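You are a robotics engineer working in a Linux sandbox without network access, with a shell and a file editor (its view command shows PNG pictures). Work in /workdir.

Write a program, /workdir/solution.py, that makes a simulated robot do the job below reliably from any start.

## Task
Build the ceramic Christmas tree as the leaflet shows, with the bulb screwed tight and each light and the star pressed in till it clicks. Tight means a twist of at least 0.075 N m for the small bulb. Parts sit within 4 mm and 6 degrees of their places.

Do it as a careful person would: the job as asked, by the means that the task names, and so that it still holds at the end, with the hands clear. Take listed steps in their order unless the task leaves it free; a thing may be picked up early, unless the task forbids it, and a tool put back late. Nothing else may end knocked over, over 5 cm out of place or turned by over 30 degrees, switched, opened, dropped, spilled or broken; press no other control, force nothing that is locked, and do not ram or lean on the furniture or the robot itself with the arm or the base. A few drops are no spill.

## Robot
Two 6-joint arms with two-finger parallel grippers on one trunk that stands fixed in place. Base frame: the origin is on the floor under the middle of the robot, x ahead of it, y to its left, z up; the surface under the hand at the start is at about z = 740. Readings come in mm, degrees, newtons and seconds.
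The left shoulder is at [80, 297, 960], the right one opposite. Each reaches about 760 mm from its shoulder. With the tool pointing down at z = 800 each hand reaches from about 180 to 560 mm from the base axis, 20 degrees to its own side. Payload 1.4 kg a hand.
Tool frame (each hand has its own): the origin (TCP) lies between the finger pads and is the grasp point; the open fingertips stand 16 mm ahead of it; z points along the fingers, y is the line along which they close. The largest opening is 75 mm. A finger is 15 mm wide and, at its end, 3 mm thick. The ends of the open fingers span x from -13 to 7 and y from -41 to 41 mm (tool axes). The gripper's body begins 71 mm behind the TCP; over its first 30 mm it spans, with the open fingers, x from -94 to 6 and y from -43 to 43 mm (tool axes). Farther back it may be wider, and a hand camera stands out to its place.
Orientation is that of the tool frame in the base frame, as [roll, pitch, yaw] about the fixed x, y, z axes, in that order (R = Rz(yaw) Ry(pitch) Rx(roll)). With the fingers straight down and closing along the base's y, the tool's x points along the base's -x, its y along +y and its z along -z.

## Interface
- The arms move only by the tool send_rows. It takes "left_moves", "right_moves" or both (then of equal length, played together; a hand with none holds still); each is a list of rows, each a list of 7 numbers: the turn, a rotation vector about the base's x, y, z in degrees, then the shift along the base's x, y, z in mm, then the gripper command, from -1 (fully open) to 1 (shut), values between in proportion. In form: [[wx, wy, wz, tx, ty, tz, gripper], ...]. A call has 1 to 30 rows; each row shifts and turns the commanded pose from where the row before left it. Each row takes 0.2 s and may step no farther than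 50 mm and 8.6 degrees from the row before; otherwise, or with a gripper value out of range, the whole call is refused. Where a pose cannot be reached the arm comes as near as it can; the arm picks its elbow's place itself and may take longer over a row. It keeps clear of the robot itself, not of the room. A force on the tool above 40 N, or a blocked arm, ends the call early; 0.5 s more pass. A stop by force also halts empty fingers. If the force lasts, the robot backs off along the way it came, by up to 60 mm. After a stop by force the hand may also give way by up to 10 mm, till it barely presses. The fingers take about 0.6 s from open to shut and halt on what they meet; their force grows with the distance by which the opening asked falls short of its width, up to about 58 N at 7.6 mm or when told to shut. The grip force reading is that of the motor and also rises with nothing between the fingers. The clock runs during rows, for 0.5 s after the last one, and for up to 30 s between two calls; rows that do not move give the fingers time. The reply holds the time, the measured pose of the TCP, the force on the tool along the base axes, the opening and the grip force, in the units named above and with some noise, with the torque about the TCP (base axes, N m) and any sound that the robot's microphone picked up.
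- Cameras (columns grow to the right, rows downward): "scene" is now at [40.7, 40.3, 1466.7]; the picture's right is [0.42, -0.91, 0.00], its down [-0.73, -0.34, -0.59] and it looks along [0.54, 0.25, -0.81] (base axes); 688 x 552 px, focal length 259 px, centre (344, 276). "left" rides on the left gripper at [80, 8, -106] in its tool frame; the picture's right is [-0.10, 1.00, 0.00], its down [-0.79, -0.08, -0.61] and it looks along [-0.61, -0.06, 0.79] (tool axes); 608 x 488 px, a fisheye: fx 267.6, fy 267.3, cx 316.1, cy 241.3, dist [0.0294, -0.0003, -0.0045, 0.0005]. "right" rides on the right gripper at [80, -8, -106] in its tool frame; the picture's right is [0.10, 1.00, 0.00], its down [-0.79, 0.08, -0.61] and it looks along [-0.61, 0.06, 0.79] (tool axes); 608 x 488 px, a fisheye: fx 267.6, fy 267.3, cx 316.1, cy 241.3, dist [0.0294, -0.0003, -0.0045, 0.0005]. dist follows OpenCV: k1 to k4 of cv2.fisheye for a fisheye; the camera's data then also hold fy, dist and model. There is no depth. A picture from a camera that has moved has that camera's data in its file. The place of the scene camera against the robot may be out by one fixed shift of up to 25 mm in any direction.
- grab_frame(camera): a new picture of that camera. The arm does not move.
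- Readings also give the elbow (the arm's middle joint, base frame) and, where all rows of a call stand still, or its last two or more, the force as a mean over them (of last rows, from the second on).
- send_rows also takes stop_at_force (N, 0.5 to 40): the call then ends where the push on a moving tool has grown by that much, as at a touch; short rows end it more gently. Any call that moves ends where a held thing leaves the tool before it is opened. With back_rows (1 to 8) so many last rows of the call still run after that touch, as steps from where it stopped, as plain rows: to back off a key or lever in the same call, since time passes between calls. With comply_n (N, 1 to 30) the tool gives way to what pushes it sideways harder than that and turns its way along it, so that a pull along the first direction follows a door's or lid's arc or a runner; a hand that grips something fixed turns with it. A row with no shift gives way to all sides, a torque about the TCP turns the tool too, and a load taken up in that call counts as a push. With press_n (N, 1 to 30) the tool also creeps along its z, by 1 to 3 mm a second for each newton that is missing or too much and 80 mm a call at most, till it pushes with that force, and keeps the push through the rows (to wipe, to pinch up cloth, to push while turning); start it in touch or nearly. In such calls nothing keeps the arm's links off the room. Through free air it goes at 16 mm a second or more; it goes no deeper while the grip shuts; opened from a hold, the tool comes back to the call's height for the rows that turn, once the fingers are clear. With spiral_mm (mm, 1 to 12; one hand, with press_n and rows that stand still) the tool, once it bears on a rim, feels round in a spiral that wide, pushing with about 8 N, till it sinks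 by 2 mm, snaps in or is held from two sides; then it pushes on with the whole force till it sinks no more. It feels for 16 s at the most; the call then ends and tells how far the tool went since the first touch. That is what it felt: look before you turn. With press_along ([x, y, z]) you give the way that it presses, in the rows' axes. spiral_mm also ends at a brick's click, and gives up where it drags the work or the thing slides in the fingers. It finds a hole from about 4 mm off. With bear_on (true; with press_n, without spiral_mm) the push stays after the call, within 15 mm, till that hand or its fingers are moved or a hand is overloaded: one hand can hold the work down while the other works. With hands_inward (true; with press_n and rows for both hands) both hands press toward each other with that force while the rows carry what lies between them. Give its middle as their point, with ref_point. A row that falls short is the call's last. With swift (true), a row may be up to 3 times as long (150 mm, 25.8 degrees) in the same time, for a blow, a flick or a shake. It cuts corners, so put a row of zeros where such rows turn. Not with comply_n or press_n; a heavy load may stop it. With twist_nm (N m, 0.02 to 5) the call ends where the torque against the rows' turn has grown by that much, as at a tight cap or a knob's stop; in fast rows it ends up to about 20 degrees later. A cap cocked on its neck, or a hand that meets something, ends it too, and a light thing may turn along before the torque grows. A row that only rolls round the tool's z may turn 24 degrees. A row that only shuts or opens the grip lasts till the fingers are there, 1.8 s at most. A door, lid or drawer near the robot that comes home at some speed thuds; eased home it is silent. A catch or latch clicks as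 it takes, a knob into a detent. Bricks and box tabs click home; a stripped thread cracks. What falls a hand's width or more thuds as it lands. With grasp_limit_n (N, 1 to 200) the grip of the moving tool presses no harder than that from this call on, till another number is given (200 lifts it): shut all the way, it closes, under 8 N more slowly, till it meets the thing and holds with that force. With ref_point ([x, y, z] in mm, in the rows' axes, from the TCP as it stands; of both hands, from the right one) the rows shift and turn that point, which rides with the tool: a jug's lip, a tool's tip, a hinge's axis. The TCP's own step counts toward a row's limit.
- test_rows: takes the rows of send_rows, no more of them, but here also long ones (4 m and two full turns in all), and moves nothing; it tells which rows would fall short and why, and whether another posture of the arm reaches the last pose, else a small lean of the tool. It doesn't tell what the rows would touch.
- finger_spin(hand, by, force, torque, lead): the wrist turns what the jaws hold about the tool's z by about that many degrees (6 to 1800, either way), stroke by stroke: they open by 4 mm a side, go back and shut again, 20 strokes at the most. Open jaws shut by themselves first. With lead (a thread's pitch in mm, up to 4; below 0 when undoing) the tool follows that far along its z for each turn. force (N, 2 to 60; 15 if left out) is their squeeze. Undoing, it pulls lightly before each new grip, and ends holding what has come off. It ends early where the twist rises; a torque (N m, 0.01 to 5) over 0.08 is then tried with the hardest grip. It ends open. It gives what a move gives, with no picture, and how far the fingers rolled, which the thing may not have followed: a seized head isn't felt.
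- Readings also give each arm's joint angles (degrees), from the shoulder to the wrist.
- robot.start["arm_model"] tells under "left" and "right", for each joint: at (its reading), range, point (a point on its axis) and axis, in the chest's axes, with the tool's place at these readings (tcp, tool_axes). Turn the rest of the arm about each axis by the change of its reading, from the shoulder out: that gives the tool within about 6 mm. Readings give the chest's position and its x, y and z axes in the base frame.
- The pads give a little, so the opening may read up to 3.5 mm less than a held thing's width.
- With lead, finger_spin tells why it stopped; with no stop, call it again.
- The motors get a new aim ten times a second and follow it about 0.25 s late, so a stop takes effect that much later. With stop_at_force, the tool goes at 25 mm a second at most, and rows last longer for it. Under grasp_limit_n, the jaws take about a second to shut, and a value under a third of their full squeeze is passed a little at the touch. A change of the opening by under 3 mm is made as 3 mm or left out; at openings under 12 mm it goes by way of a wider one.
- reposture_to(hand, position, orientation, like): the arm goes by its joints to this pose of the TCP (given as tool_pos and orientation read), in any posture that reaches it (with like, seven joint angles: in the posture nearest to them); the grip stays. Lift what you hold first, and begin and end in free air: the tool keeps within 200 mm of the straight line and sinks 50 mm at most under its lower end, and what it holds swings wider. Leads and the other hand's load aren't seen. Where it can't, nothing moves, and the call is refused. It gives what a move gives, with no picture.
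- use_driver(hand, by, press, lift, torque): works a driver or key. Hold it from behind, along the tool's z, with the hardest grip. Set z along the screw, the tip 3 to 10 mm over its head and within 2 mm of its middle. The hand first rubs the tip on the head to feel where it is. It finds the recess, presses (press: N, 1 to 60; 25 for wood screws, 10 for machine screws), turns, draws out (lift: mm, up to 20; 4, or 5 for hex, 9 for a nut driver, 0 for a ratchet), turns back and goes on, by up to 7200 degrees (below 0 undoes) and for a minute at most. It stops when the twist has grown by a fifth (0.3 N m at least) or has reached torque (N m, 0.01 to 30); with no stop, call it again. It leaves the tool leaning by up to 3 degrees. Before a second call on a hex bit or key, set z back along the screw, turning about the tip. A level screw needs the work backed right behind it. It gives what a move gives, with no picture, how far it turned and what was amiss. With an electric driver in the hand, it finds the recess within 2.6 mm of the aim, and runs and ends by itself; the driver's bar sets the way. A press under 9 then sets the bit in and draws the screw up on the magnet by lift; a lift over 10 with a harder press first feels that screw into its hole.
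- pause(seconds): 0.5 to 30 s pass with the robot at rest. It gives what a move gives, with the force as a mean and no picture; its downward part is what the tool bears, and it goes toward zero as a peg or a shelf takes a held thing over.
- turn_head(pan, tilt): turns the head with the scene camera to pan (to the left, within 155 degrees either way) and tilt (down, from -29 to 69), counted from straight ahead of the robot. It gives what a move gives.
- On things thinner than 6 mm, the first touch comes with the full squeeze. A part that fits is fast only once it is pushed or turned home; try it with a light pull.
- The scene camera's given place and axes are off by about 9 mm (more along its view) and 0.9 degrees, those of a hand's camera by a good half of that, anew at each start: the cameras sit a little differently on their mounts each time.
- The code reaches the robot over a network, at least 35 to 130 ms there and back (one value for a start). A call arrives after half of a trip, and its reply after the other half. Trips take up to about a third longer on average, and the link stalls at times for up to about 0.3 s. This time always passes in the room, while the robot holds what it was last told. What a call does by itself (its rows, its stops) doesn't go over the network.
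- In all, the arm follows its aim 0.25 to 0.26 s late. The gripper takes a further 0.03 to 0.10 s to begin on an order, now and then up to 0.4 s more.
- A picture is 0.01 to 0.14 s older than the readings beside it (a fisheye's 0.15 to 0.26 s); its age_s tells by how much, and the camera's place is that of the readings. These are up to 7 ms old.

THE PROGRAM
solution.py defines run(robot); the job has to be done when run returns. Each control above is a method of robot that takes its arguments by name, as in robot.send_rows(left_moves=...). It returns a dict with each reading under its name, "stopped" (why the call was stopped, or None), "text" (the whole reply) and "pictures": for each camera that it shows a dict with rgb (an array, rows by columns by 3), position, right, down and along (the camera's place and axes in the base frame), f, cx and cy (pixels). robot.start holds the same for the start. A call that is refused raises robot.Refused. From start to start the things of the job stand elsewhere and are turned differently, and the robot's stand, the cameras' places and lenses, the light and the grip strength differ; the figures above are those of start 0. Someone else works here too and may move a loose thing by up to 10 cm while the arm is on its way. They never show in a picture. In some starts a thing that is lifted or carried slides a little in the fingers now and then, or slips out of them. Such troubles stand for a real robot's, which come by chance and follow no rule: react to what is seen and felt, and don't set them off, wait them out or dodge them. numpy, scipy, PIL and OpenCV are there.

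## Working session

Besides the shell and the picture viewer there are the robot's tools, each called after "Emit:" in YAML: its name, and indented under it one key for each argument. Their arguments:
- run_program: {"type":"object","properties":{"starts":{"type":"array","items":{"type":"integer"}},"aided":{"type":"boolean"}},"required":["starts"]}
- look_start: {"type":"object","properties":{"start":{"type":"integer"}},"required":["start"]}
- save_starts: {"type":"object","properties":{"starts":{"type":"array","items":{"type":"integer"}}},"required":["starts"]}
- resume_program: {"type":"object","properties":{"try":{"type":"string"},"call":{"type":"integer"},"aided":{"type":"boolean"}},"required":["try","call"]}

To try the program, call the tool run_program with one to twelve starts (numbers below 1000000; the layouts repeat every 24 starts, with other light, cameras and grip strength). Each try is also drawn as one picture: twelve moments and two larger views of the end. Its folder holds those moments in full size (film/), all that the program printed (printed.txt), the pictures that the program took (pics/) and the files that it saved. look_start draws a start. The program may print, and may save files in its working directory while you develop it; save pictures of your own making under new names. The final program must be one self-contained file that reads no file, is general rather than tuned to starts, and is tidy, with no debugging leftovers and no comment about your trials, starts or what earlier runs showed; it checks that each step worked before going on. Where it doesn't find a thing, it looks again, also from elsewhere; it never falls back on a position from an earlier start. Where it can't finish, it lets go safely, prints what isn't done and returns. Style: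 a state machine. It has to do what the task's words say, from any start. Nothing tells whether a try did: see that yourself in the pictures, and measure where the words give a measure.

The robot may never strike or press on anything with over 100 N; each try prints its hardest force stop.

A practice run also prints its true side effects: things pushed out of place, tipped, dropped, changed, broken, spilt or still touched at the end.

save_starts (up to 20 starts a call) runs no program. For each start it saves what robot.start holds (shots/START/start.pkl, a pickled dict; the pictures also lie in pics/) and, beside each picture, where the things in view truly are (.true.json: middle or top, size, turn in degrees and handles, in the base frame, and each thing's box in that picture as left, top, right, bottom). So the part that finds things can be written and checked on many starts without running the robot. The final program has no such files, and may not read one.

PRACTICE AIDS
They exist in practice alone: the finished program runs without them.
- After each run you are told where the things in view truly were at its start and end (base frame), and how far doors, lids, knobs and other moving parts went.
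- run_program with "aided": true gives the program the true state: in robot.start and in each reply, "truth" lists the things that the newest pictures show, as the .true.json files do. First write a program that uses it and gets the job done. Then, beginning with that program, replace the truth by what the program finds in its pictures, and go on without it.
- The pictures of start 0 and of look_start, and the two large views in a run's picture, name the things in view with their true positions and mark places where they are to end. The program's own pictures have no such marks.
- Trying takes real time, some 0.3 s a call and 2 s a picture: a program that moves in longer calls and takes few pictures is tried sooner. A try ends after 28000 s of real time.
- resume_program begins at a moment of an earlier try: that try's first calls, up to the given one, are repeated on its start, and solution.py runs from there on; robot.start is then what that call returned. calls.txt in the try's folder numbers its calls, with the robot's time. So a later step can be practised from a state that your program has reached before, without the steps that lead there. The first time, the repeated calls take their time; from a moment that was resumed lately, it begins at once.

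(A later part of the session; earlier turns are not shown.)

```bash
cd /workdir/dev; wc -l src/*.py; cat build.sh d.sh; cat ex/guard.py; ls /workdir/runs | tail -30
```

```text
    76 src/10_geometry.py
   180 src/20_arm.py
    94 src/25_view.py
   105 src/27_outline.py
   238 src/28_things.py
   258 src/30_rig.py
   164 src/40_calibrate.py
   329 src/50_find.py
   217 src/55_plan.py
   241 src/58_hands.py
   350 src/60_builder.py
  2252 total
#!/bin/bash
# build.sh [experiment.py]
cd /workdir; cat dev/src/*.py "$@" > solution.py; python3 -m py_compile solution.py
#!/bin/bash
# d.sh [extra.py ...] : development build
cd /workdir; dev/build.sh dev/tail.py "$@"

T0=time.time()
def STOP(b,state): return len(b.troubles)>4 or time.time()-T0>5400
043_start140
043_start141
043_start142
043_start143
043_start144
044_start135
045_start145
045_start146
045_start147
045_start148
045_start150
045_start152
045_start157
045_start158
045_start159
045_start161
045_start164
045_start166
046_start168
046_start173
046_start175
046_start177
046_start178
046_start179
046_start180
046_start184
046_start186
046_start187
046_start189
046_start191
```

```bash
cd /workdir/dev; cat src/10_geometry.py src/20_arm.py
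```

```text
import collections
import copy
import heapq
import itertools

import cv2
import numpy as np
from scipy.spatial.distance import cdist
from scipy.spatial.transform import Rotation

# ---------------------------------------------------------------- geometry

UP = np.array([0.0, 0.0, 1.0])
TABLE = 740.0


def turn(vector):
    """Rotation matrix of a rotation vector in degrees."""
    return cv2.Rodrigues(np.radians(np.asarray(vector, float)))[0]


def turn_of(matrix):
    """Rotation vector, in degrees, of a rotation matrix."""
    return Rotation.from_matrix(matrix).as_rotvec(degrees=True)


def unit(v):
    v = np.asarray(v, float)
    return v / np.linalg.norm(v, axis=-1, keepdims=True)


def cross(a, b):
    return np.array([a[1] * b[2] - a[2] * b[1], a[2] * b[0] - a[0] * b[2], a[0] * b[1] - a[1] * b[0]])


def heading(degrees):
    return np.array([np.cos(np.radians(degrees)), np.sin(np.radians(degrees)), 0.0])


def bearing(v):
    return float(np.degrees(np.arctan2(v[1], v[0])))


def apart(a, b):
    """Distance between two places as seen from above."""
    return float(np.hypot(a[0] - b[0], a[1] - b[1]))


def wrap(angle, period=360.0):
    return (angle + period / 2) % period - period / 2


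def either_way(*sizes):
    return [0] + [sign * size for size in sizes for sign in (1, -1)]


def frame_along(axis):
    """Some rotation whose z is the given axis."""
    axis = unit(axis)
    x = unit(cross(np.eye(3)[np.argmin(np.abs(axis))], axis))
    return np.array([x, cross(axis, x), axis]).T


def attitude(yaw, pitch=0.0, roll=0.0):
    """Tool rotation: fingers down, leaned toward the heading yaw by pitch, the camera trailing."""
    return turn([0, 0, yaw]) @ turn([0, -pitch, 0]) @ turn([roll, 0, 0]) @ np.diag([-1.0, 1.0, -1.0])


def least_squares(residual, x, step, rounds=5):
    """Gauss-Newton with forward differences of the given steps."""
    x = np.array(x, float)
    for _ in range(rounds):
        r = residual(x)
        jac = np.array([residual(x + e) - r for e in np.diag(step)]).T
        x = x - step * np.linalg.lstsq(jac, r, rcond=None)[0]
    return x, residual(x)


# ---------------------------------------------------------------- arms

JOINTS = [0, 1, 3, 4, 5, 6]
STRAIGHT = 17.0  # degrees at which the elbow is all but straight
DEAD_BAND = np.array([0.05, 0.2, 0.15, 0.45, 0.45, 0.45])  # degrees by which friction holds each joint back
PLAY = np.array([0.07, 0.0, 0.0, 0.03, 0.09, 0.08])  # degrees of backlash behind each motor
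STIFFNESS = np.array([6.5, 6.5, 6.5, 0.21, 0.18, 0.18])  # N m a degree between aim and motor
SAG = np.array([0.0, 0.045, 0.0, 0.42, 1.1, 0.0])  # degrees a N m between motor and link, under the arm's weight
YIELD = np.array([0.02, 0.02, 0.02, 0.85, 1.5, 0.0])  # the same under a load on the tool
# Calibration: joint offsets, camera shift and turn on its mount, shift and lean of the arm's foot.
SPREAD = np.array([2.5, 2.5, 2.5, 2.5, 2.5, 2.5, 6, 6, 6, 1.5, 1.5, 1.5, 10, 10, 5, 1, 1])
PAD = np.array([0.0, 0.0, 10.0])


def balls(*chains):
    """Balls as rows of x, y, z and radius, from chains given by their first ball, last ball and count."""
    return np.concatenate([np.linspace(first, last, count) for first, last, count in chains])


NO_BALLS = np.zeros((0, 4))
FINGER = balls(((5, 1.5, 15, 1.5), (-5, 1.5, 15, 1.5), 3),
               ((5, 1, 7, 1), (5, 1, -70, 1), 9), ((5, 4, 7, 1), (5, 21, -65, 1), 9),
               ((-11, 1, 8, 1), (-60, 1, -39, 1), 8), ((-11, 3.5, 8, 1), (-60, 9, -39, 1), 8),
               ((-68, 1, -44, 1), (-93, 1, -53, 1), 4), ((-68, 10, -44, 1), (-93, 13, -53, 1), 4),
               ((-8, 6, -15, 5), (-30, 10, -60, 10), 4), ((-45, 7, -50, 7), (-87, 7, -63, 7), 4))
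HAND = balls(((-10, -38, -85, 14), (-10, 38, -85, 14), 5), ((-78, -38, -85, 14), (-78, 38, -85, 14), 5),
             ((-44, 0, -105, 42), (-44, 0, -240, 48), 5), ((-10, 0, -115, 6), (65, 0, -113, 10), 7))


class Arm:
    """Kinematics of one arm, both as its motors read it and as it truly stands."""

    def __init__(self, name, start):
        self.name, self.side = name, 1 if name == "left" else -1
        model, chest = start["arm_model"][name], np.array(start["chest position"], float)
        self.home = np.array(model["at"], float)[JOINTS]
        self.limits = np.array(model["range"], float)[JOINTS]
        self.points = np.array(model["point"], float)[JOINTS] + chest
        self.axes = unit(np.array(model["axis"], float)[JOINTS])
        self.tcp = np.array(model["tcp"], float) + chest
        self.tool = Rotation.from_matrix(np.array(model["tool_axes"]).T).as_matrix()
        self.foot = self.points[0]
        self.calibration, self.gains = np.zeros(17), None
        self.q, self.drift, self.grip = self.home.copy(), np.zeros(6), -1.0
        self.lag, self.push = {1: DEAD_BAND.copy(), -1: -DEAD_BAND}, None
        self.read(start)
        self.aim = self.q.copy()
        self.let_go()
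        position, rotation = self.forward(self.q)
        picture = start["pictures"][name]
        self.lens_at = rotation.T @ (np.array(picture["position"]) - position)
        self.lens_axes = rotation.T @ picture_axes(picture)

    def chain(self, q):
        rotation, shift, points, axes = np.eye(3), np.zeros(3), [], []
        for point, axis, angle in zip(self.points, self.axes, q - self.home):
            points.append(rotation @ point + shift)
            axes.append(rotation @ axis)
            step = turn(axis * angle)
            shift = shift + rotation @ (point - step @ point)
            rotation = rotation @ step
        return rotation @ self.tcp + shift, rotation @ self.tool, np.array(points), np.array(axes)

    def forward(self, q):
        return self.chain(q)[:2]

    def inverse(self, position, rotation, q):
        """Joint angles near q for a pose as read, and what is left of the error."""
        q, weight, left = np.array(q, float), np.array([1, 1, 1, 4, 4, 4.0]), []
        for _ in range(30):
            at, facing, points, axes = self.chain(q)
            miss = cv2.Rodrigues(rotation @ facing.T)[0][:, 0]
            error = np.r_[position - at, np.degrees(miss)] * weight
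            left.append(np.linalg.norm(error))
            if left[-1] < 0.01 or (len(left) > 8 and left[-1] > 0.9 * left[-4]):
                break
            jac = np.vstack([np.radians(np.cross(axes, at - points).T), axes.T]) * weight[:, None]
            step = np.linalg.solve(jac.T @ jac + (0.002 + 0.05 * min(left[-1], 20)) * np.eye(6), jac.T @ error)
            q = np.clip(q + step * min(1, 25 / np.abs(step).max()), *self.limits.T)
        return q, left[-1]

    def read(self, reply):
        """Take new readings, and from their change the side on which each joint's play lies."""
        self.force = np.array(reply[self.name + "_ft_force"], float)
        self.gap = float(reply[self.name + "_finger_gap"])
        rotation = Rotation.from_euler("xyz", reply[self.name + "_orientation"], degrees=True).as_matrix()
        rough = np.array(reply[self.name + "_joint angles"], float)[JOINTS]
        q = self.inverse(np.array(reply[self.name + "_tool_pos"], float), rotation, rough)[0]
        self.drift = np.clip(self.drift + np.where(np.abs(q - self.q) > 0.08, q - self.q, 0) / 0.12, -1, 1)
        self.q = q

    def torques(self, q, force, point=PAD):
        """What each joint has to give for a point of the tool to exert a force."""
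        at, facing, points, axes = self.chain(q)
        return np.cross(axes, at + facing @ point - points) @ force / 1000

    def effort(self):
        """What each joint gives toward a push."""
        return (self.aim - self.q) * STIFFNESS * bool(self.push)

    def bend(self, q, drift):
        """How far the links lie from the motors under their weight and that of the load, and by their play."""
        at, facing, points, axes = self.chain(q)
        centres = np.vstack([(points[1:5] + points[2:6]) / 2, at + facing @ [-38, 0, -105], at + facing @ PAD])
        weights = np.array([11.8, 8.8, 4.4, 3.9, 6.9, self.weight]) / 1000
        torque = np.zeros(6)
        for i in (1, 3, 4):
            torque[i] = axes[i] @ cross(UP, weights[i - 1:] @ (centres[i - 1:] - points[i]))
        return SAG * torque - PLAY * drift

    def true_pose(self, bent, calibration):
        position, rotation = self.forward(bent + calibration[:6])
        lean = turn([calibration[15], calibration[16], 0])
        return self.foot + lean @ (position - self.foot) + calibration[12:15], lean @ rotation

    def pose(self, q=None):
        """True pose of the tool, now or at the given motor angles."""
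        drift = self.drift if q is None else 0.0
        q = self.q if q is None else q
        return self.true_pose(q + self.bend(q, drift), self.calibration)

    def where(self, point):
        """True place of a point of the tool."""
        position, rotation = self.pose()
        return position + rotation @ point

    def mount(self, calibration=None):
        """True place and axes of the camera in the tool frame."""
        c = self.calibration if calibration is None else calibration
        return self.lens_at + c[6:9], turn(c[9:12]) @ self.lens_axes

    def solve(self, position, rotation, seed=None, spare=1.0):
        """Motor angles for a true pose, or None where it lies out of reach."""
        c = self.calibration
        lean = turn([c[15], c[16], 0]).T
        position = self.foot + lean @ (np.asarray(position, float) - c[12:15] - self.foot)
        bent, error = self.inverse(position, lean @ rotation, self.home if seed is None else seed)
        q = bent - c[:6]
        margin = min((q - self.limits[:, 0]).min(), (self.limits[:, 1] - q).min(), (q[2] - STRAIGHT) / 4)
        if error > 0.3 or margin < spare:
            return None
        return q - self.bend(q, 0.0)

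    def hand(self, position, rotation, gap):
        """Balls that cover the hand at a pose."""
        finger = FINGER + [0, gap / 2, 0, 0]
        return placed(np.vstack([finger, finger * [1, -1, 1, 1], HAND, [*self.lens_at, 16]]), position, rotation)

    def body(self, q, gap=None):
        """Balls that cover the hand, its load and, last, the forearm."""
        points = self.chain(q)[2] + self.calibration[12:15]
        forearm = balls(((*points[2], 50), (*points[3], 48), 6))
        pose = self.pose(q)
        return np.vstack([self.hand(*pose, self.gap if gap is None else gap), placed(self.bulk, *pose), forearm])

    def take_up(self, thing, hold):
        """Note that the hand holds a thing, and how that lies in it: the fingers have drawn it to their middle."""
        position, rotation = self.pose()
        self.held, self.hold, self.held_axes = thing, hold, rotation.T @ thing.axes
        self.held_at = rotation.T @ (thing.foot - position) - [0, rotation[:, 1] @ (thing.middle - position), 0]
        self.bulk, self.taken_from = placed(thing.bulk(), self.held_at, self.held_axes), thing.foot.copy()

    def holding_upright(self, foot, yaw):
        """Pose of the tool, at a heading, with which what it holds stands upright on a place."""
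        down = -self.held_axes[:, 2]
        rotation = attitude(yaw, np.degrees(np.arctan2(down[0], down[2])))
        return foot - rotation @ self.held_at, rotation

    def let_go(self):
        self.held, self.weight, self.bulk = None, 0.0, NO_BALLS


def placed(rows, position, rotation):
    return np.c_[rows[:, :3] @ rotation.T + position, rows[:, 3]]


def picture_axes(picture):
    return Rotation.from_matrix(np.array([picture["right"], picture["down"], picture["along"]]).T).as_matrix()
```

```bash
cd /workdir/dev; cat src/25_view.py src/27_outline.py src/28_things.py
```

```text
# ---------------------------------------------------------------- pictures

class View:
    """One picture of a hand's fisheye camera, with the pose it was taken from."""

    def __init__(self, picture, arm):
        self.arm, self.rgb = arm, np.asarray(picture["rgb"], np.float32)
        self.focal = np.array([picture["f"], picture["fy"]], float)
        self.centre = np.array([picture["cx"], picture["cy"]], float)
        self.dist = np.array(picture["dist"], float)
        q = arm.inverse(arm.forward(arm.q)[0], picture_axes(picture) @ arm.lens_axes.T, arm.q)[0]
        self.bent = q + arm.bend(q, arm.drift) - YIELD * arm.effort()
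        self.place()
        if arm.gains is None:
            arm.gains = white_balance(self)
        self.rgb = self.rgb * arm.gains

    def place(self, calibration=None):
        """Work out where tool and camera truly stood."""
        calibration = self.arm.calibration if calibration is None else calibration
        self.tool_at, self.tool_axes = self.arm.true_pose(self.bent, calibration)
        at, axes = self.arm.mount(calibration)
        self.at, self.axes = self.tool_at + self.tool_axes @ at, self.tool_axes @ axes

    def stretch(self, angle):
        k, square = self.dist, angle * angle
        return 1 + square * (k[0] + square * (k[1] + square * (k[2] + square * k[3])))

    def project(self, points):
        local = (np.asarray(points, float) - self.at) @ self.axes
        radius = np.hypot(local[..., 0], local[..., 1])
        angle = np.minimum(np.arctan2(radius, local[..., 2]), 1.6)
        scale = angle * self.stretch(angle) / np.maximum(radius, 1e-9)
        return local[..., :2] * scale[..., None] * self.focal + self.centre

    def rays(self, pixels):
        flat = (np.asarray(pixels, float) - self.centre) / self.focal
        radius = np.linalg.norm(flat, axis=-1)
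        angle = radius
        for _ in range(5):
            angle = radius / self.stretch(angle)
        scale = np.sin(angle) / np.maximum(radius, 1e-9)
        return np.concatenate([flat * scale[..., None], np.cos(angle)[..., None]], -1) @ self.axes.T

    def on_level(self, pixels, z):
        rays = self.rays(pixels)
        return self.at + rays * ((z - self.at[2]) / np.minimum(rays[..., 2], -1e-3))[..., None]

    def sample(self, points):
        """Colours seen at an array (rows by columns) of points."""
        pixels = self.project(points).astype(np.float32)
        return cv2.remap(self.rgb, pixels[..., 0], pixels[..., 1], cv2.INTER_LINEAR)

    def plan(self, middle, reach, step):
        """The level through middle as seen from above, and the point under each of its pixels."""
        span = np.arange(-reach, reach + step / 2, step)
        points = np.stack([*np.meshgrid(span, span, indexing="ij"), np.zeros((len(span),) * 2)], -1) + middle
        return self.sample(points), points


def white_balance(view):
    """Gains that make the table a neutral grey."""
    patch = view.plan(np.array([480.0, 130.0, TABLE]), 180, 5)[0].reshape(-1, 3)
    level = patch.mean(1)
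    grey = patch[(level > 90) & (level < 245) & (np.ptp(patch, axis=1) < 0.3 * level)]
    white = np.median(grey, 0) if len(grey) > 100 else np.ones(3)
    return (white.mean() / white).astype(np.float32)


def disc(radius, step, inner=0.0, sector=None):
    """Averaging kernel over a disc, a ring or a sixth of a ring."""
    half = int(np.ceil(radius / step))
    x, y = np.mgrid[-half:half + 1, -half:half + 1] * step
    r = np.hypot(x, y)
    weight = np.clip((radius - r) / step + 0.5, 0, 1) * np.clip((r - inner) / step + 0.5 + (inner == 0), 0, 1)
    if sector is not None:
        weight = weight * (np.abs(wrap(np.degrees(np.arctan2(y, x)) - 60 * sector)) <= 30)
    return (weight / weight.sum()).astype(np.float32)


def peaks(score, points, least, apart):
    """Places of a map's local maxima, to a fraction of a pixel, strongest first."""
    top = (score >= cv2.dilate(score, np.ones((apart, apart), np.uint8))) & (score > least)
    top[:1], top[-1:], top[:, :1], top[:, -1:] = False, False, False, False
    found = []
    for i, j in sorted(zip(*np.nonzero(top)), key=lambda ij: -score[ij]):
        place = points[i, j].copy()
        for a, b in ((1, 0), (0, 1)):
            low, mid, high = score[i - a, j - b], score[i, j], score[i + a, j + b]
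            place += (points[i + a, j + b] - points[i, j]) * 0.5 * (high - low) / max(2 * mid - low - high, 1e-6)
        found.append(place)
    return np.array(found).reshape(-1, 3)


# ---------------------------------------------------------------- outlines

def lathe(*profiles):
    """A round shape as convex pieces, each from a list of (distance along z, radius)."""
    angles = np.arange(32) * np.pi / 16
    return [np.array([(r * np.cos(a), r * np.sin(a), s) for s, r in profile for a in angles]) for profile in profiles]


def star_point(angle):
    """One of the star's five points as a convex piece. The star's plane is that of x and z."""
    corners = [(0, 0), (angle - 36, 9.2), (angle, 20.5), (angle + 36, 9.2)]
    return np.array([(r * heading(a)[1], y, 36 + r * heading(a)[0]) for a, r in corners for y in (-3.5, 3.5)])


PEG = [(0, 2.0), (0.7, 2.45), (12, 2.45)]
LIGHT_BODY = [(11.5, 5.6), (14, 5.85), (23, 5.85), (26, 5.45), (29, 4.85), (32, 4.15), (35, 3.05), (38, 1.7), (40, 0.5)]
BULB_CAP = [(0, 4.6), (1, 5.5), (11, 5.5)]
BULB_GLASS = [(11, 7.0), (16, 9.2), (22, 10.7), (28, 11), (34, 10.4), (40, 8.6), (46, 6), (50, 3.8), (51, 2)]
STAR_NECK = [(11.5, 5.3), (28, 3.4)]
SOCKET = lathe([(-12.6, 7.3), (0, 7.3)])
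WELL = lathe([(0, 20.3)])
SOCKET_HOLE = lathe([(-0.6, 2.9)])


def tint(rgb, colour):
    """How much of a colour each pixel holds."""
    red, green, blue = np.moveaxis(rgb, -1, 0)
    if colour == "red":
        return np.maximum(red - 1.45 * np.maximum(green, blue), 0)
    if colour == "yellow":
        return np.maximum(np.minimum(red, green) - blue - 0.9 * np.abs(red - green), 0)
    if colour == "gold":
        return np.maximum(np.minimum(red, green) - blue, 0)
    if colour == "blue":
        return np.maximum(blue - np.maximum(red, green), 0)
    if colour == "green":
        return np.maximum(green - np.maximum(red, blue), 0)
    if colour == "cream":
        return np.minimum(blue + 3 * (red - blue), 3 * blue - red)
    return rgb.min(-1) * (1 if colour == "white" else -1)


def outline(view, shape, origin, axes=np.eye(3)):
    """Points on the outline of a shape in a picture, and the outward direction at each of them."""
    pieces = []
    for piece in shape:
        points = origin + piece @ axes.T
        hull = points[cv2.convexHull(view.project(points).astype(np.float32), returnPoints=False)[:, 0]]
        pieces.append((hull, view.project(hull)))
    samples, normals = [], []
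    for hull, pixels in pieces:
        sides = np.roll(pixels, -1, 0) - pixels
        lengths = np.hypot(*sides.T) + 1e-9
        ends = np.cumsum(lengths)
        along = np.linspace(0, ends[-1], int(np.clip(ends[-1] / 1.5, 12, 90)), endpoint=False)
        k = np.searchsorted(ends, along)
        points = hull[k] + (np.roll(hull, -1, 0) - hull)[k] * (1 - (ends[k] - along) / lengths[k])[:, None]
        free = [all(cv2.pointPolygonTest(other.astype(np.float32), tuple(map(float, pixel)), True) < -0.3
                    for _, other in pieces if other is not pixels) for pixel in view.project(points)]
        samples.append(points[free])
        normals.append((sides[k, ::-1] * [1, -1] / lengths[k, None])[free])
    return np.concatenate(samples), np.concatenate(normals)


def fit_edges(view, colour, points, normals, moves, rounds=4):
    """Shift an outline onto the edges of a colour by a blend of moves, each given at its full size.

    Returns the share of each move, the mean strength of the edges and the part of the outline that has one.
    """
    pixels = view.project(points)
    flows = [(view.project(points + move) - view.project(points - move)) / 2 for move in moves]
    flows = np.array([*flows, normals])
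    spans = np.linalg.norm(flows, axis=2).max(1)
    size = np.array(view.rgb.shape[1::-1])
    low = np.clip(pixels.min(0) - 1.5 * spans.sum() - 8, 0, size - 8).astype(int)
    high = np.clip(pixels.max(0) + 1.5 * spans.sum() + 8, low + 8, size).astype(int)
    image = tint(view.rgb[low[1]:high[1], low[0]:high[0]], colour)
    best, size = np.zeros(len(flows)), np.ones(len(flows))
    for _ in range(rounds):
        counts = np.clip(np.ceil(size * spans / 1.3), 2, (12, 12, 5)[len(moves) - 1]).astype(int)
        counts[-1] = 1
        smooth = cv2.GaussianBlur(image, (0, 0), np.clip(0.7 * (size * spans / counts).max(), 0.7, 3))
        axes = [np.linspace(-s, s, 2 * n + 1) for s, n in zip(size, counts)]
        grid = best + np.stack(np.meshgrid(*axes), -1).reshape(-1, len(flows))
        at = (pixels - low + np.tensordot(grid, flows, 1)).astype(np.float32)
        slope = -sum(cv2.remap(cv2.Scharr(smooth, -1, 1 - k, k, scale=1 / 32), at[..., 0], at[..., 1],
                               cv2.INTER_CUBIC) * normals[:, k] for k in range(2))
        score = (slope / np.sqrt(np.abs(slope) + 3)).mean(1)
        best, size, edges = grid[score.argmax()], 0.8 * size / np.maximum(counts, 2), slope[score.argmax()]
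    return best[:-1], score.max(), (edges > 2.0).mean()


def sight(view, colour, shape, origin, reach, axes=np.eye(3)):
    """Find a shape within reach of origin, across the line of sight. Returns its place and the edges' part."""
    across = frame_along(origin - view.at)[:, :2].T * reach
    shares, _, part = fit_edges(view, colour, *outline(view, shape, origin, axes), across)
    return origin + shares @ across, part


def crossing(first, a, second, b):
    """Where the bearings of two sighted places cross, at the height that the first view gives."""
    u, v = a - first.at, b - second.at
    return first.at + u * np.linalg.solve(np.array([u[:2], -v[:2]]).T, (second.at - first.at)[:2])[0]


# ---------------------------------------------------------------- things

BOARD_TOP = 758.4
BOARD_HOLES = np.array([(40.0 * i, -34.0 * j, 0.0) for i in range(3) for j in range(6 - i)])
BOARD_MIDDLE, BOARD_HALF = np.array([55.0, -84.0, 0.0]), np.array([85.0, 105.0])
STAR_HOLE = np.array([120.0, -34.0, 0.0])
PEG_LENGTH = 11.5
COLOURS = ("red", "yellow", "blue")
NAMES = {"bulb": "bulb", "star": "star", **{colour: colour + " light" for colour in COLOURS}}


def on_board(board, points):
    """Points given from the board's first hole, in the base frame. A board is x, y and its turn."""
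    return np.asarray(points, float) @ turn([0, 0, board[2]]).T + [board[0], board[1], BOARD_TOP]


def level_at(board, place, inset=0.0):
    """Height of what a thing lies on at a place: the board or the table."""
    local = (place - on_board(board, BOARD_MIDDLE)) @ turn([0, 0, board[2]])
    return BOARD_TOP if np.all(np.abs(local[:2]) < BOARD_HALF - inset) else TABLE


class Piece:
    """A light, the bulb or the star: the end of its peg or cap, and its axes, z toward its tip."""

    def __init__(self, kind, foot, axes):
        self.kind, self.foot, self.axes = kind, np.array(foot, float), axes
        self.view, self.score, self.part, self.quality = None, 0.0, 0.0, 0.0
        self.shape, self.end, self.length, self.radius, self.waist, self.droop = FORMS.get(kind, FORMS["light"])
        self.colour, self.end_colour = {"bulb": ("cream", "gold"), "star": ("yellow",) * 2}.get(kind, (kind,) * 2)
        self.name, self.weight = NAMES[kind], 0.0

    @classmethod
    def laid(cls, kind, middle, yaw, level, on_edge=False):
        """A piece that lies on a level with its tip toward yaw. The star may also rest on two of its points."""
        piece = cls(kind, middle, np.eye(3))
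        droop, height, roll = (-18.0, 16.9, 0) if on_edge else (piece.droop, piece.radius, 90)
        piece.axes = turn([0, 0, yaw]) @ turn([0, 90 + droop, 0]) @ turn([0, 0, roll])
        piece.foot = np.r_[middle[:2], level + height] - piece.waist * piece.axes[:, 2]
        return piece

    @classmethod
    def stood(cls, kind, mouth, yaw=0.0):
        """A piece that stands in a hole, which hides its peg."""
        piece = cls(kind, mouth - PEG_LENGTH * UP, turn([0, 0, yaw]))
        piece.shape = piece.shape[1:]
        return piece

    @property
    def middle(self):
        return self.foot + self.waist * self.axes[:, 2]

    @property
    def lying(self):
        return bool(self.axes[2, 2] < 0.5)

    @property
    def yaw(self):
        return bearing(self.axes[:, 2 if self.lying else 0])

    @property
    def width(self):
        """Its size between the fingers: a star that lies flat is taken by two of its points."""
        return 39.0 if self.kind == "star" and abs(self.axes[2, 1]) > 0.5 else 2 * self.radius

    def grasp(self, yaw, pitch, slide=0.0):
        """Pose of the tool that takes it, slide mm toward its tip. Where it lies, the fingers go down to its level."""
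        rotation, middle = attitude(yaw, pitch), self.middle + slide * self.axes[:, 2]
        if not self.lying:
            return middle - rotation @ ([0, 0, 10] if self.kind == "star" else [0.5, 0, 14]), rotation
        position = middle - rotation @ [np.clip(pitch / 5, 0, 6), 0, 16]
        position[2] = self.middle[2] - self.radius - (FINGER[:, :3] @ rotation[2] - FINGER[:, 3]).min()
        return position, rotation

    def bulk(self):
        """Balls that cover it, in its own axes."""
        if self.kind == "star":
            return balls(((0, 0, 3, 3), (0, 0, 52, 5), 7), ((-16, 0, 41, 5), (16, 0, 41, 5), 5),
                         ((-10, 0, 23, 5), (10, 0, 23, 5), 2))
        return balls(((0, 0, 2, self.radius / 2), (0, 0, self.waist - 5, self.radius), 4),
                     ((0, 0, self.waist, self.radius), (0, 0, self.length - 3, self.radius / 2), 5))


# Shape, shape of the lower end, length, radius, where the fingers take it, and how far its tip hangs when it lies.
FORMS = {"light": (lathe(PEG, LIGHT_BODY), lathe(PEG, [*LIGHT_BODY[:2], (17, 5.85)]), 40.0, 5.85, 19.5, 0.0),
         "bulb": (lathe(BULB_GLASS), lathe(BULB_CAP), 51.0, 11.0, 26.0, 4.0),
         "star": (lathe(PEG, STAR_NECK) + [star_point(72 * k) for k in range(5)], lathe(PEG, STAR_NECK),
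                  56.5, 3.5, 37.0, 2.0)}


class Tier:
    """The base or a tier of the tree: the middle of its foot and its axes, x toward its first socket."""

    def __init__(self, name, colour, count, ring, mouth, height, collar, shoulder, seat, weight):
        self.kind, self.name, self.colour, self.count, self.ring, self.mouth = "tier", name, colour, count, ring, mouth
        self.height, self.collar, self.shoulder, self.seat, self.weight = height, collar, shoulder, seat, weight
        self.foot, self.axes, self.level, self.stacked, self.filled = None, np.eye(3), TABLE, False, []
        self.width = 2 * collar

    @property
    def yaw(self):
        return bearing(self.axes[:, 0])

    @property
    def middle(self):
        """Where the fingers take it."""
        return self.foot + UP * (self.height - (4 if self.collar > 10 else 7))

    def grasp(self, yaw, pitch, slide=0.0):
        """Pose of the tool that takes it, slide mm higher. Fingers that reach far out take it with their ends."""
        rotation = attitude(yaw, pitch)
        return self.middle + slide * UP - rotation @ (PAD + [0, 0, 4 * (pitch > 70)]), rotation

    def at(self, place, sockets=1):
        """A copy that stands in the tree at a place with all its lights; with more sockets it covers any turn."""
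        ghost = copy.copy(self)
        ghost.foot, ghost.count = np.r_[place[:2], self.seat], self.count * sockets
        ghost.filled = range(ghost.count)
        return ghost

    def mouths(self):
        """Mouths of the sockets, in its own axes."""
        return np.array([self.ring * heading(360 * k / self.count) + self.mouth * UP for k in range(self.count)])

    def socket(self, number):
        """Where the mouth of a socket lies."""
        return self.foot + self.axes @ self.mouths()[number]

    def fittings(self):
        """Balls that cover the sockets and the lights in them, in its own axes."""
        rows = [[*(mouth + rise * UP), radius] for k, mouth in enumerate(self.mouths())
                for rise, radius in [(-6, 9)] + [(4, 6), (12, 6), (19, 5), (25, 3.5)] * (k in self.filled)]
        return np.array(rows).reshape(-1, 4)

    def bulk(self):
        rim = [[*((self.ring - 18) * heading(a) + 12 * UP), 12] for a in range(0, 360, 20)]
        return np.vstack([rim, [0, 0, 15, 15], self.fittings()])

    def distance(self, points):
        """About how far points lie from its body and collar."""
        r, z = np.hypot(*(points - self.foot)[:, :2].T), points[:, 2] - self.foot[2]
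        wide, narrow, low, high = self.ring - 6, self.shoulder, 24, self.height - (13 if self.collar > 10 else 22)
        slope = ((r - wide) * (high - low) + (z - low) * (wide - narrow)) / np.hypot(high - low, wide - narrow)
        body = np.maximum(np.maximum(r - wide, z - high), slope)
        return np.maximum(np.minimum(body, np.maximum(r - self.collar, z - self.height)), -z)


class Scene:
    """What is known to stand on the table."""

    def __init__(self):
        self.board, self.leaflet, self.extent, self.pieces = None, None, None, []
        self.base = Tier("base", None, 0, 78.0, 0.0, 47.0, 27.0, 52.0, TABLE, 10.0)
        self.tiers = [Tier("large tier", "red", 6, 89.0, 23.2, 72.0, 25.0, 39.0, 775.0, 4.3),
                      Tier("middle tier", "yellow", 5, 67.0, 22.7, 66.0, 17.0, 31.0, 833.0, 2.5),
                      Tier("small tier", "blue", 4, 46.5, 21.4, 82.0, 9.3, 14.0, 885.0, 1.5)]
        self.fitted, self.failures = [], []

    @property
    def top(self):
        """The topmost tier of the tree so far, or the base."""
        return [self.base, *[tier for tier in self.tiers if tier.stacked]][-1]

    @property
    def next_tier(self):
        return next(tier for tier in self.tiers if not tier.stacked)

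    def rounds(self):
        """The base and the tiers, as far as they have been found."""
        return [tier for tier in [self.base, *self.tiers] if tier.foot is not None]

    def loose(self, *kinds):
        return [piece for piece in self.pieces if piece.kind in kinds]

    def carry_along(self, tier):
        """The whole tree stands where this part of it does."""
        for thing in [self.base, *[tier for tier in self.tiers if tier.stacked], *self.fitted]:
            thing.foot[:2] = tier.foot[:2]

    def obstacles(self, *without):
        things = [t for t in self.rounds() + self.pieces + self.fitted * (self.base not in without) if t not in without]
        boxes = STAND + [self.leaflet] * (self.leaflet is not None)
        if self.extent is None:
            return Obstacles(things, boxes + [UNSEEN])
        return Obstacles(things, boxes + [(on_board(self.board, BOARD_MIDDLE), self.board[2], BOARD_HALF)])

    def places(self):
        """Level places to lay a piece on: on the board first, then on the table among where things were seen."""
        places = list(on_board(self.board, [(x, y, 0) for x in (10, 55, 100) for y in (-150, -105, -60, -20)]))
        (near, right), (_, left) = self.extent
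        table = [np.array([x, y, TABLE]) for x in np.arange(near + 20, 600, 45) for y in np.arange(right, left, 45)]
        table = [place for place in table if level_at(self.board, place, -35) == TABLE]
        return places + sorted(table, key=lambda place: apart(place, places[1]))


# Boxes that stand on the floor: the middle of the top, the turn and half the sides.
STAND = [(np.array([0.0, 0.0, 925.0]), 0.0, np.array([135.0, 350.0])),
         (np.array([0.0, 0.0, 885.0]), 0.0, np.array([178.0, 450.0]))]
UNSEEN = (np.array([500.0, 200.0, 825.0]), 0.0, np.array([400.0, 700.0]))


class Obstacles:
    """Things to keep clear of, and the balls of the other arm."""

    def __init__(self, things, boxes, arm=NO_BALLS):
        self.things, self.boxes, self.arm = things, boxes, arm
        self.tiers = [t for t in things if isinstance(t, Tier)]
        self.balls = np.vstack([NO_BALLS] + [placed(t.fittings() if t in self.tiers else t.bulk(), t.foot, t.axes)
                                             for t in things])

    def plus(self, things=(), arm=NO_BALLS):
        return Obstacles([*self.things, *things], self.boxes, arm)

    def room(self, body):
        """The least distance between the given balls and anything else."""
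        points = body[:, :3]
        distance = points[:, 2] - TABLE
        for top, yaw, half in self.boxes:
            local = (points - top) @ turn([0, 0, yaw])
            beyond = np.c_[np.abs(local[:, :2]) - half, local[:, 2]]
            outside = np.linalg.norm(np.maximum(beyond, 0), axis=1)
            distance = np.minimum(distance, outside + np.minimum(beyond.max(1), 0))
        for tier in self.tiers:
            distance = np.minimum(distance, tier.distance(points))
        return min((distance - body[:, 3]).min(), between(body, self.balls), between_arms(body, self.arm))


def between(first, second):
    """The least distance between two sets of balls."""
    return (cdist(first[:, :3], second[:, :3]) - first[:, 3:] - second[:, 3]).min(initial=1000.0)


def between_arms(first, second):
    """The same for two arms, less the wide berth that wrists and forearms are given."""
    berth = np.maximum.outer(*[np.interp(body[:, 3], (43, 48), (0, 65)) for body in (first, second)])
    return (cdist(first[:, :3], second[:, :3]) - first[:, 3:] - second[:, 3] - berth).min(initial=1000.0)
```

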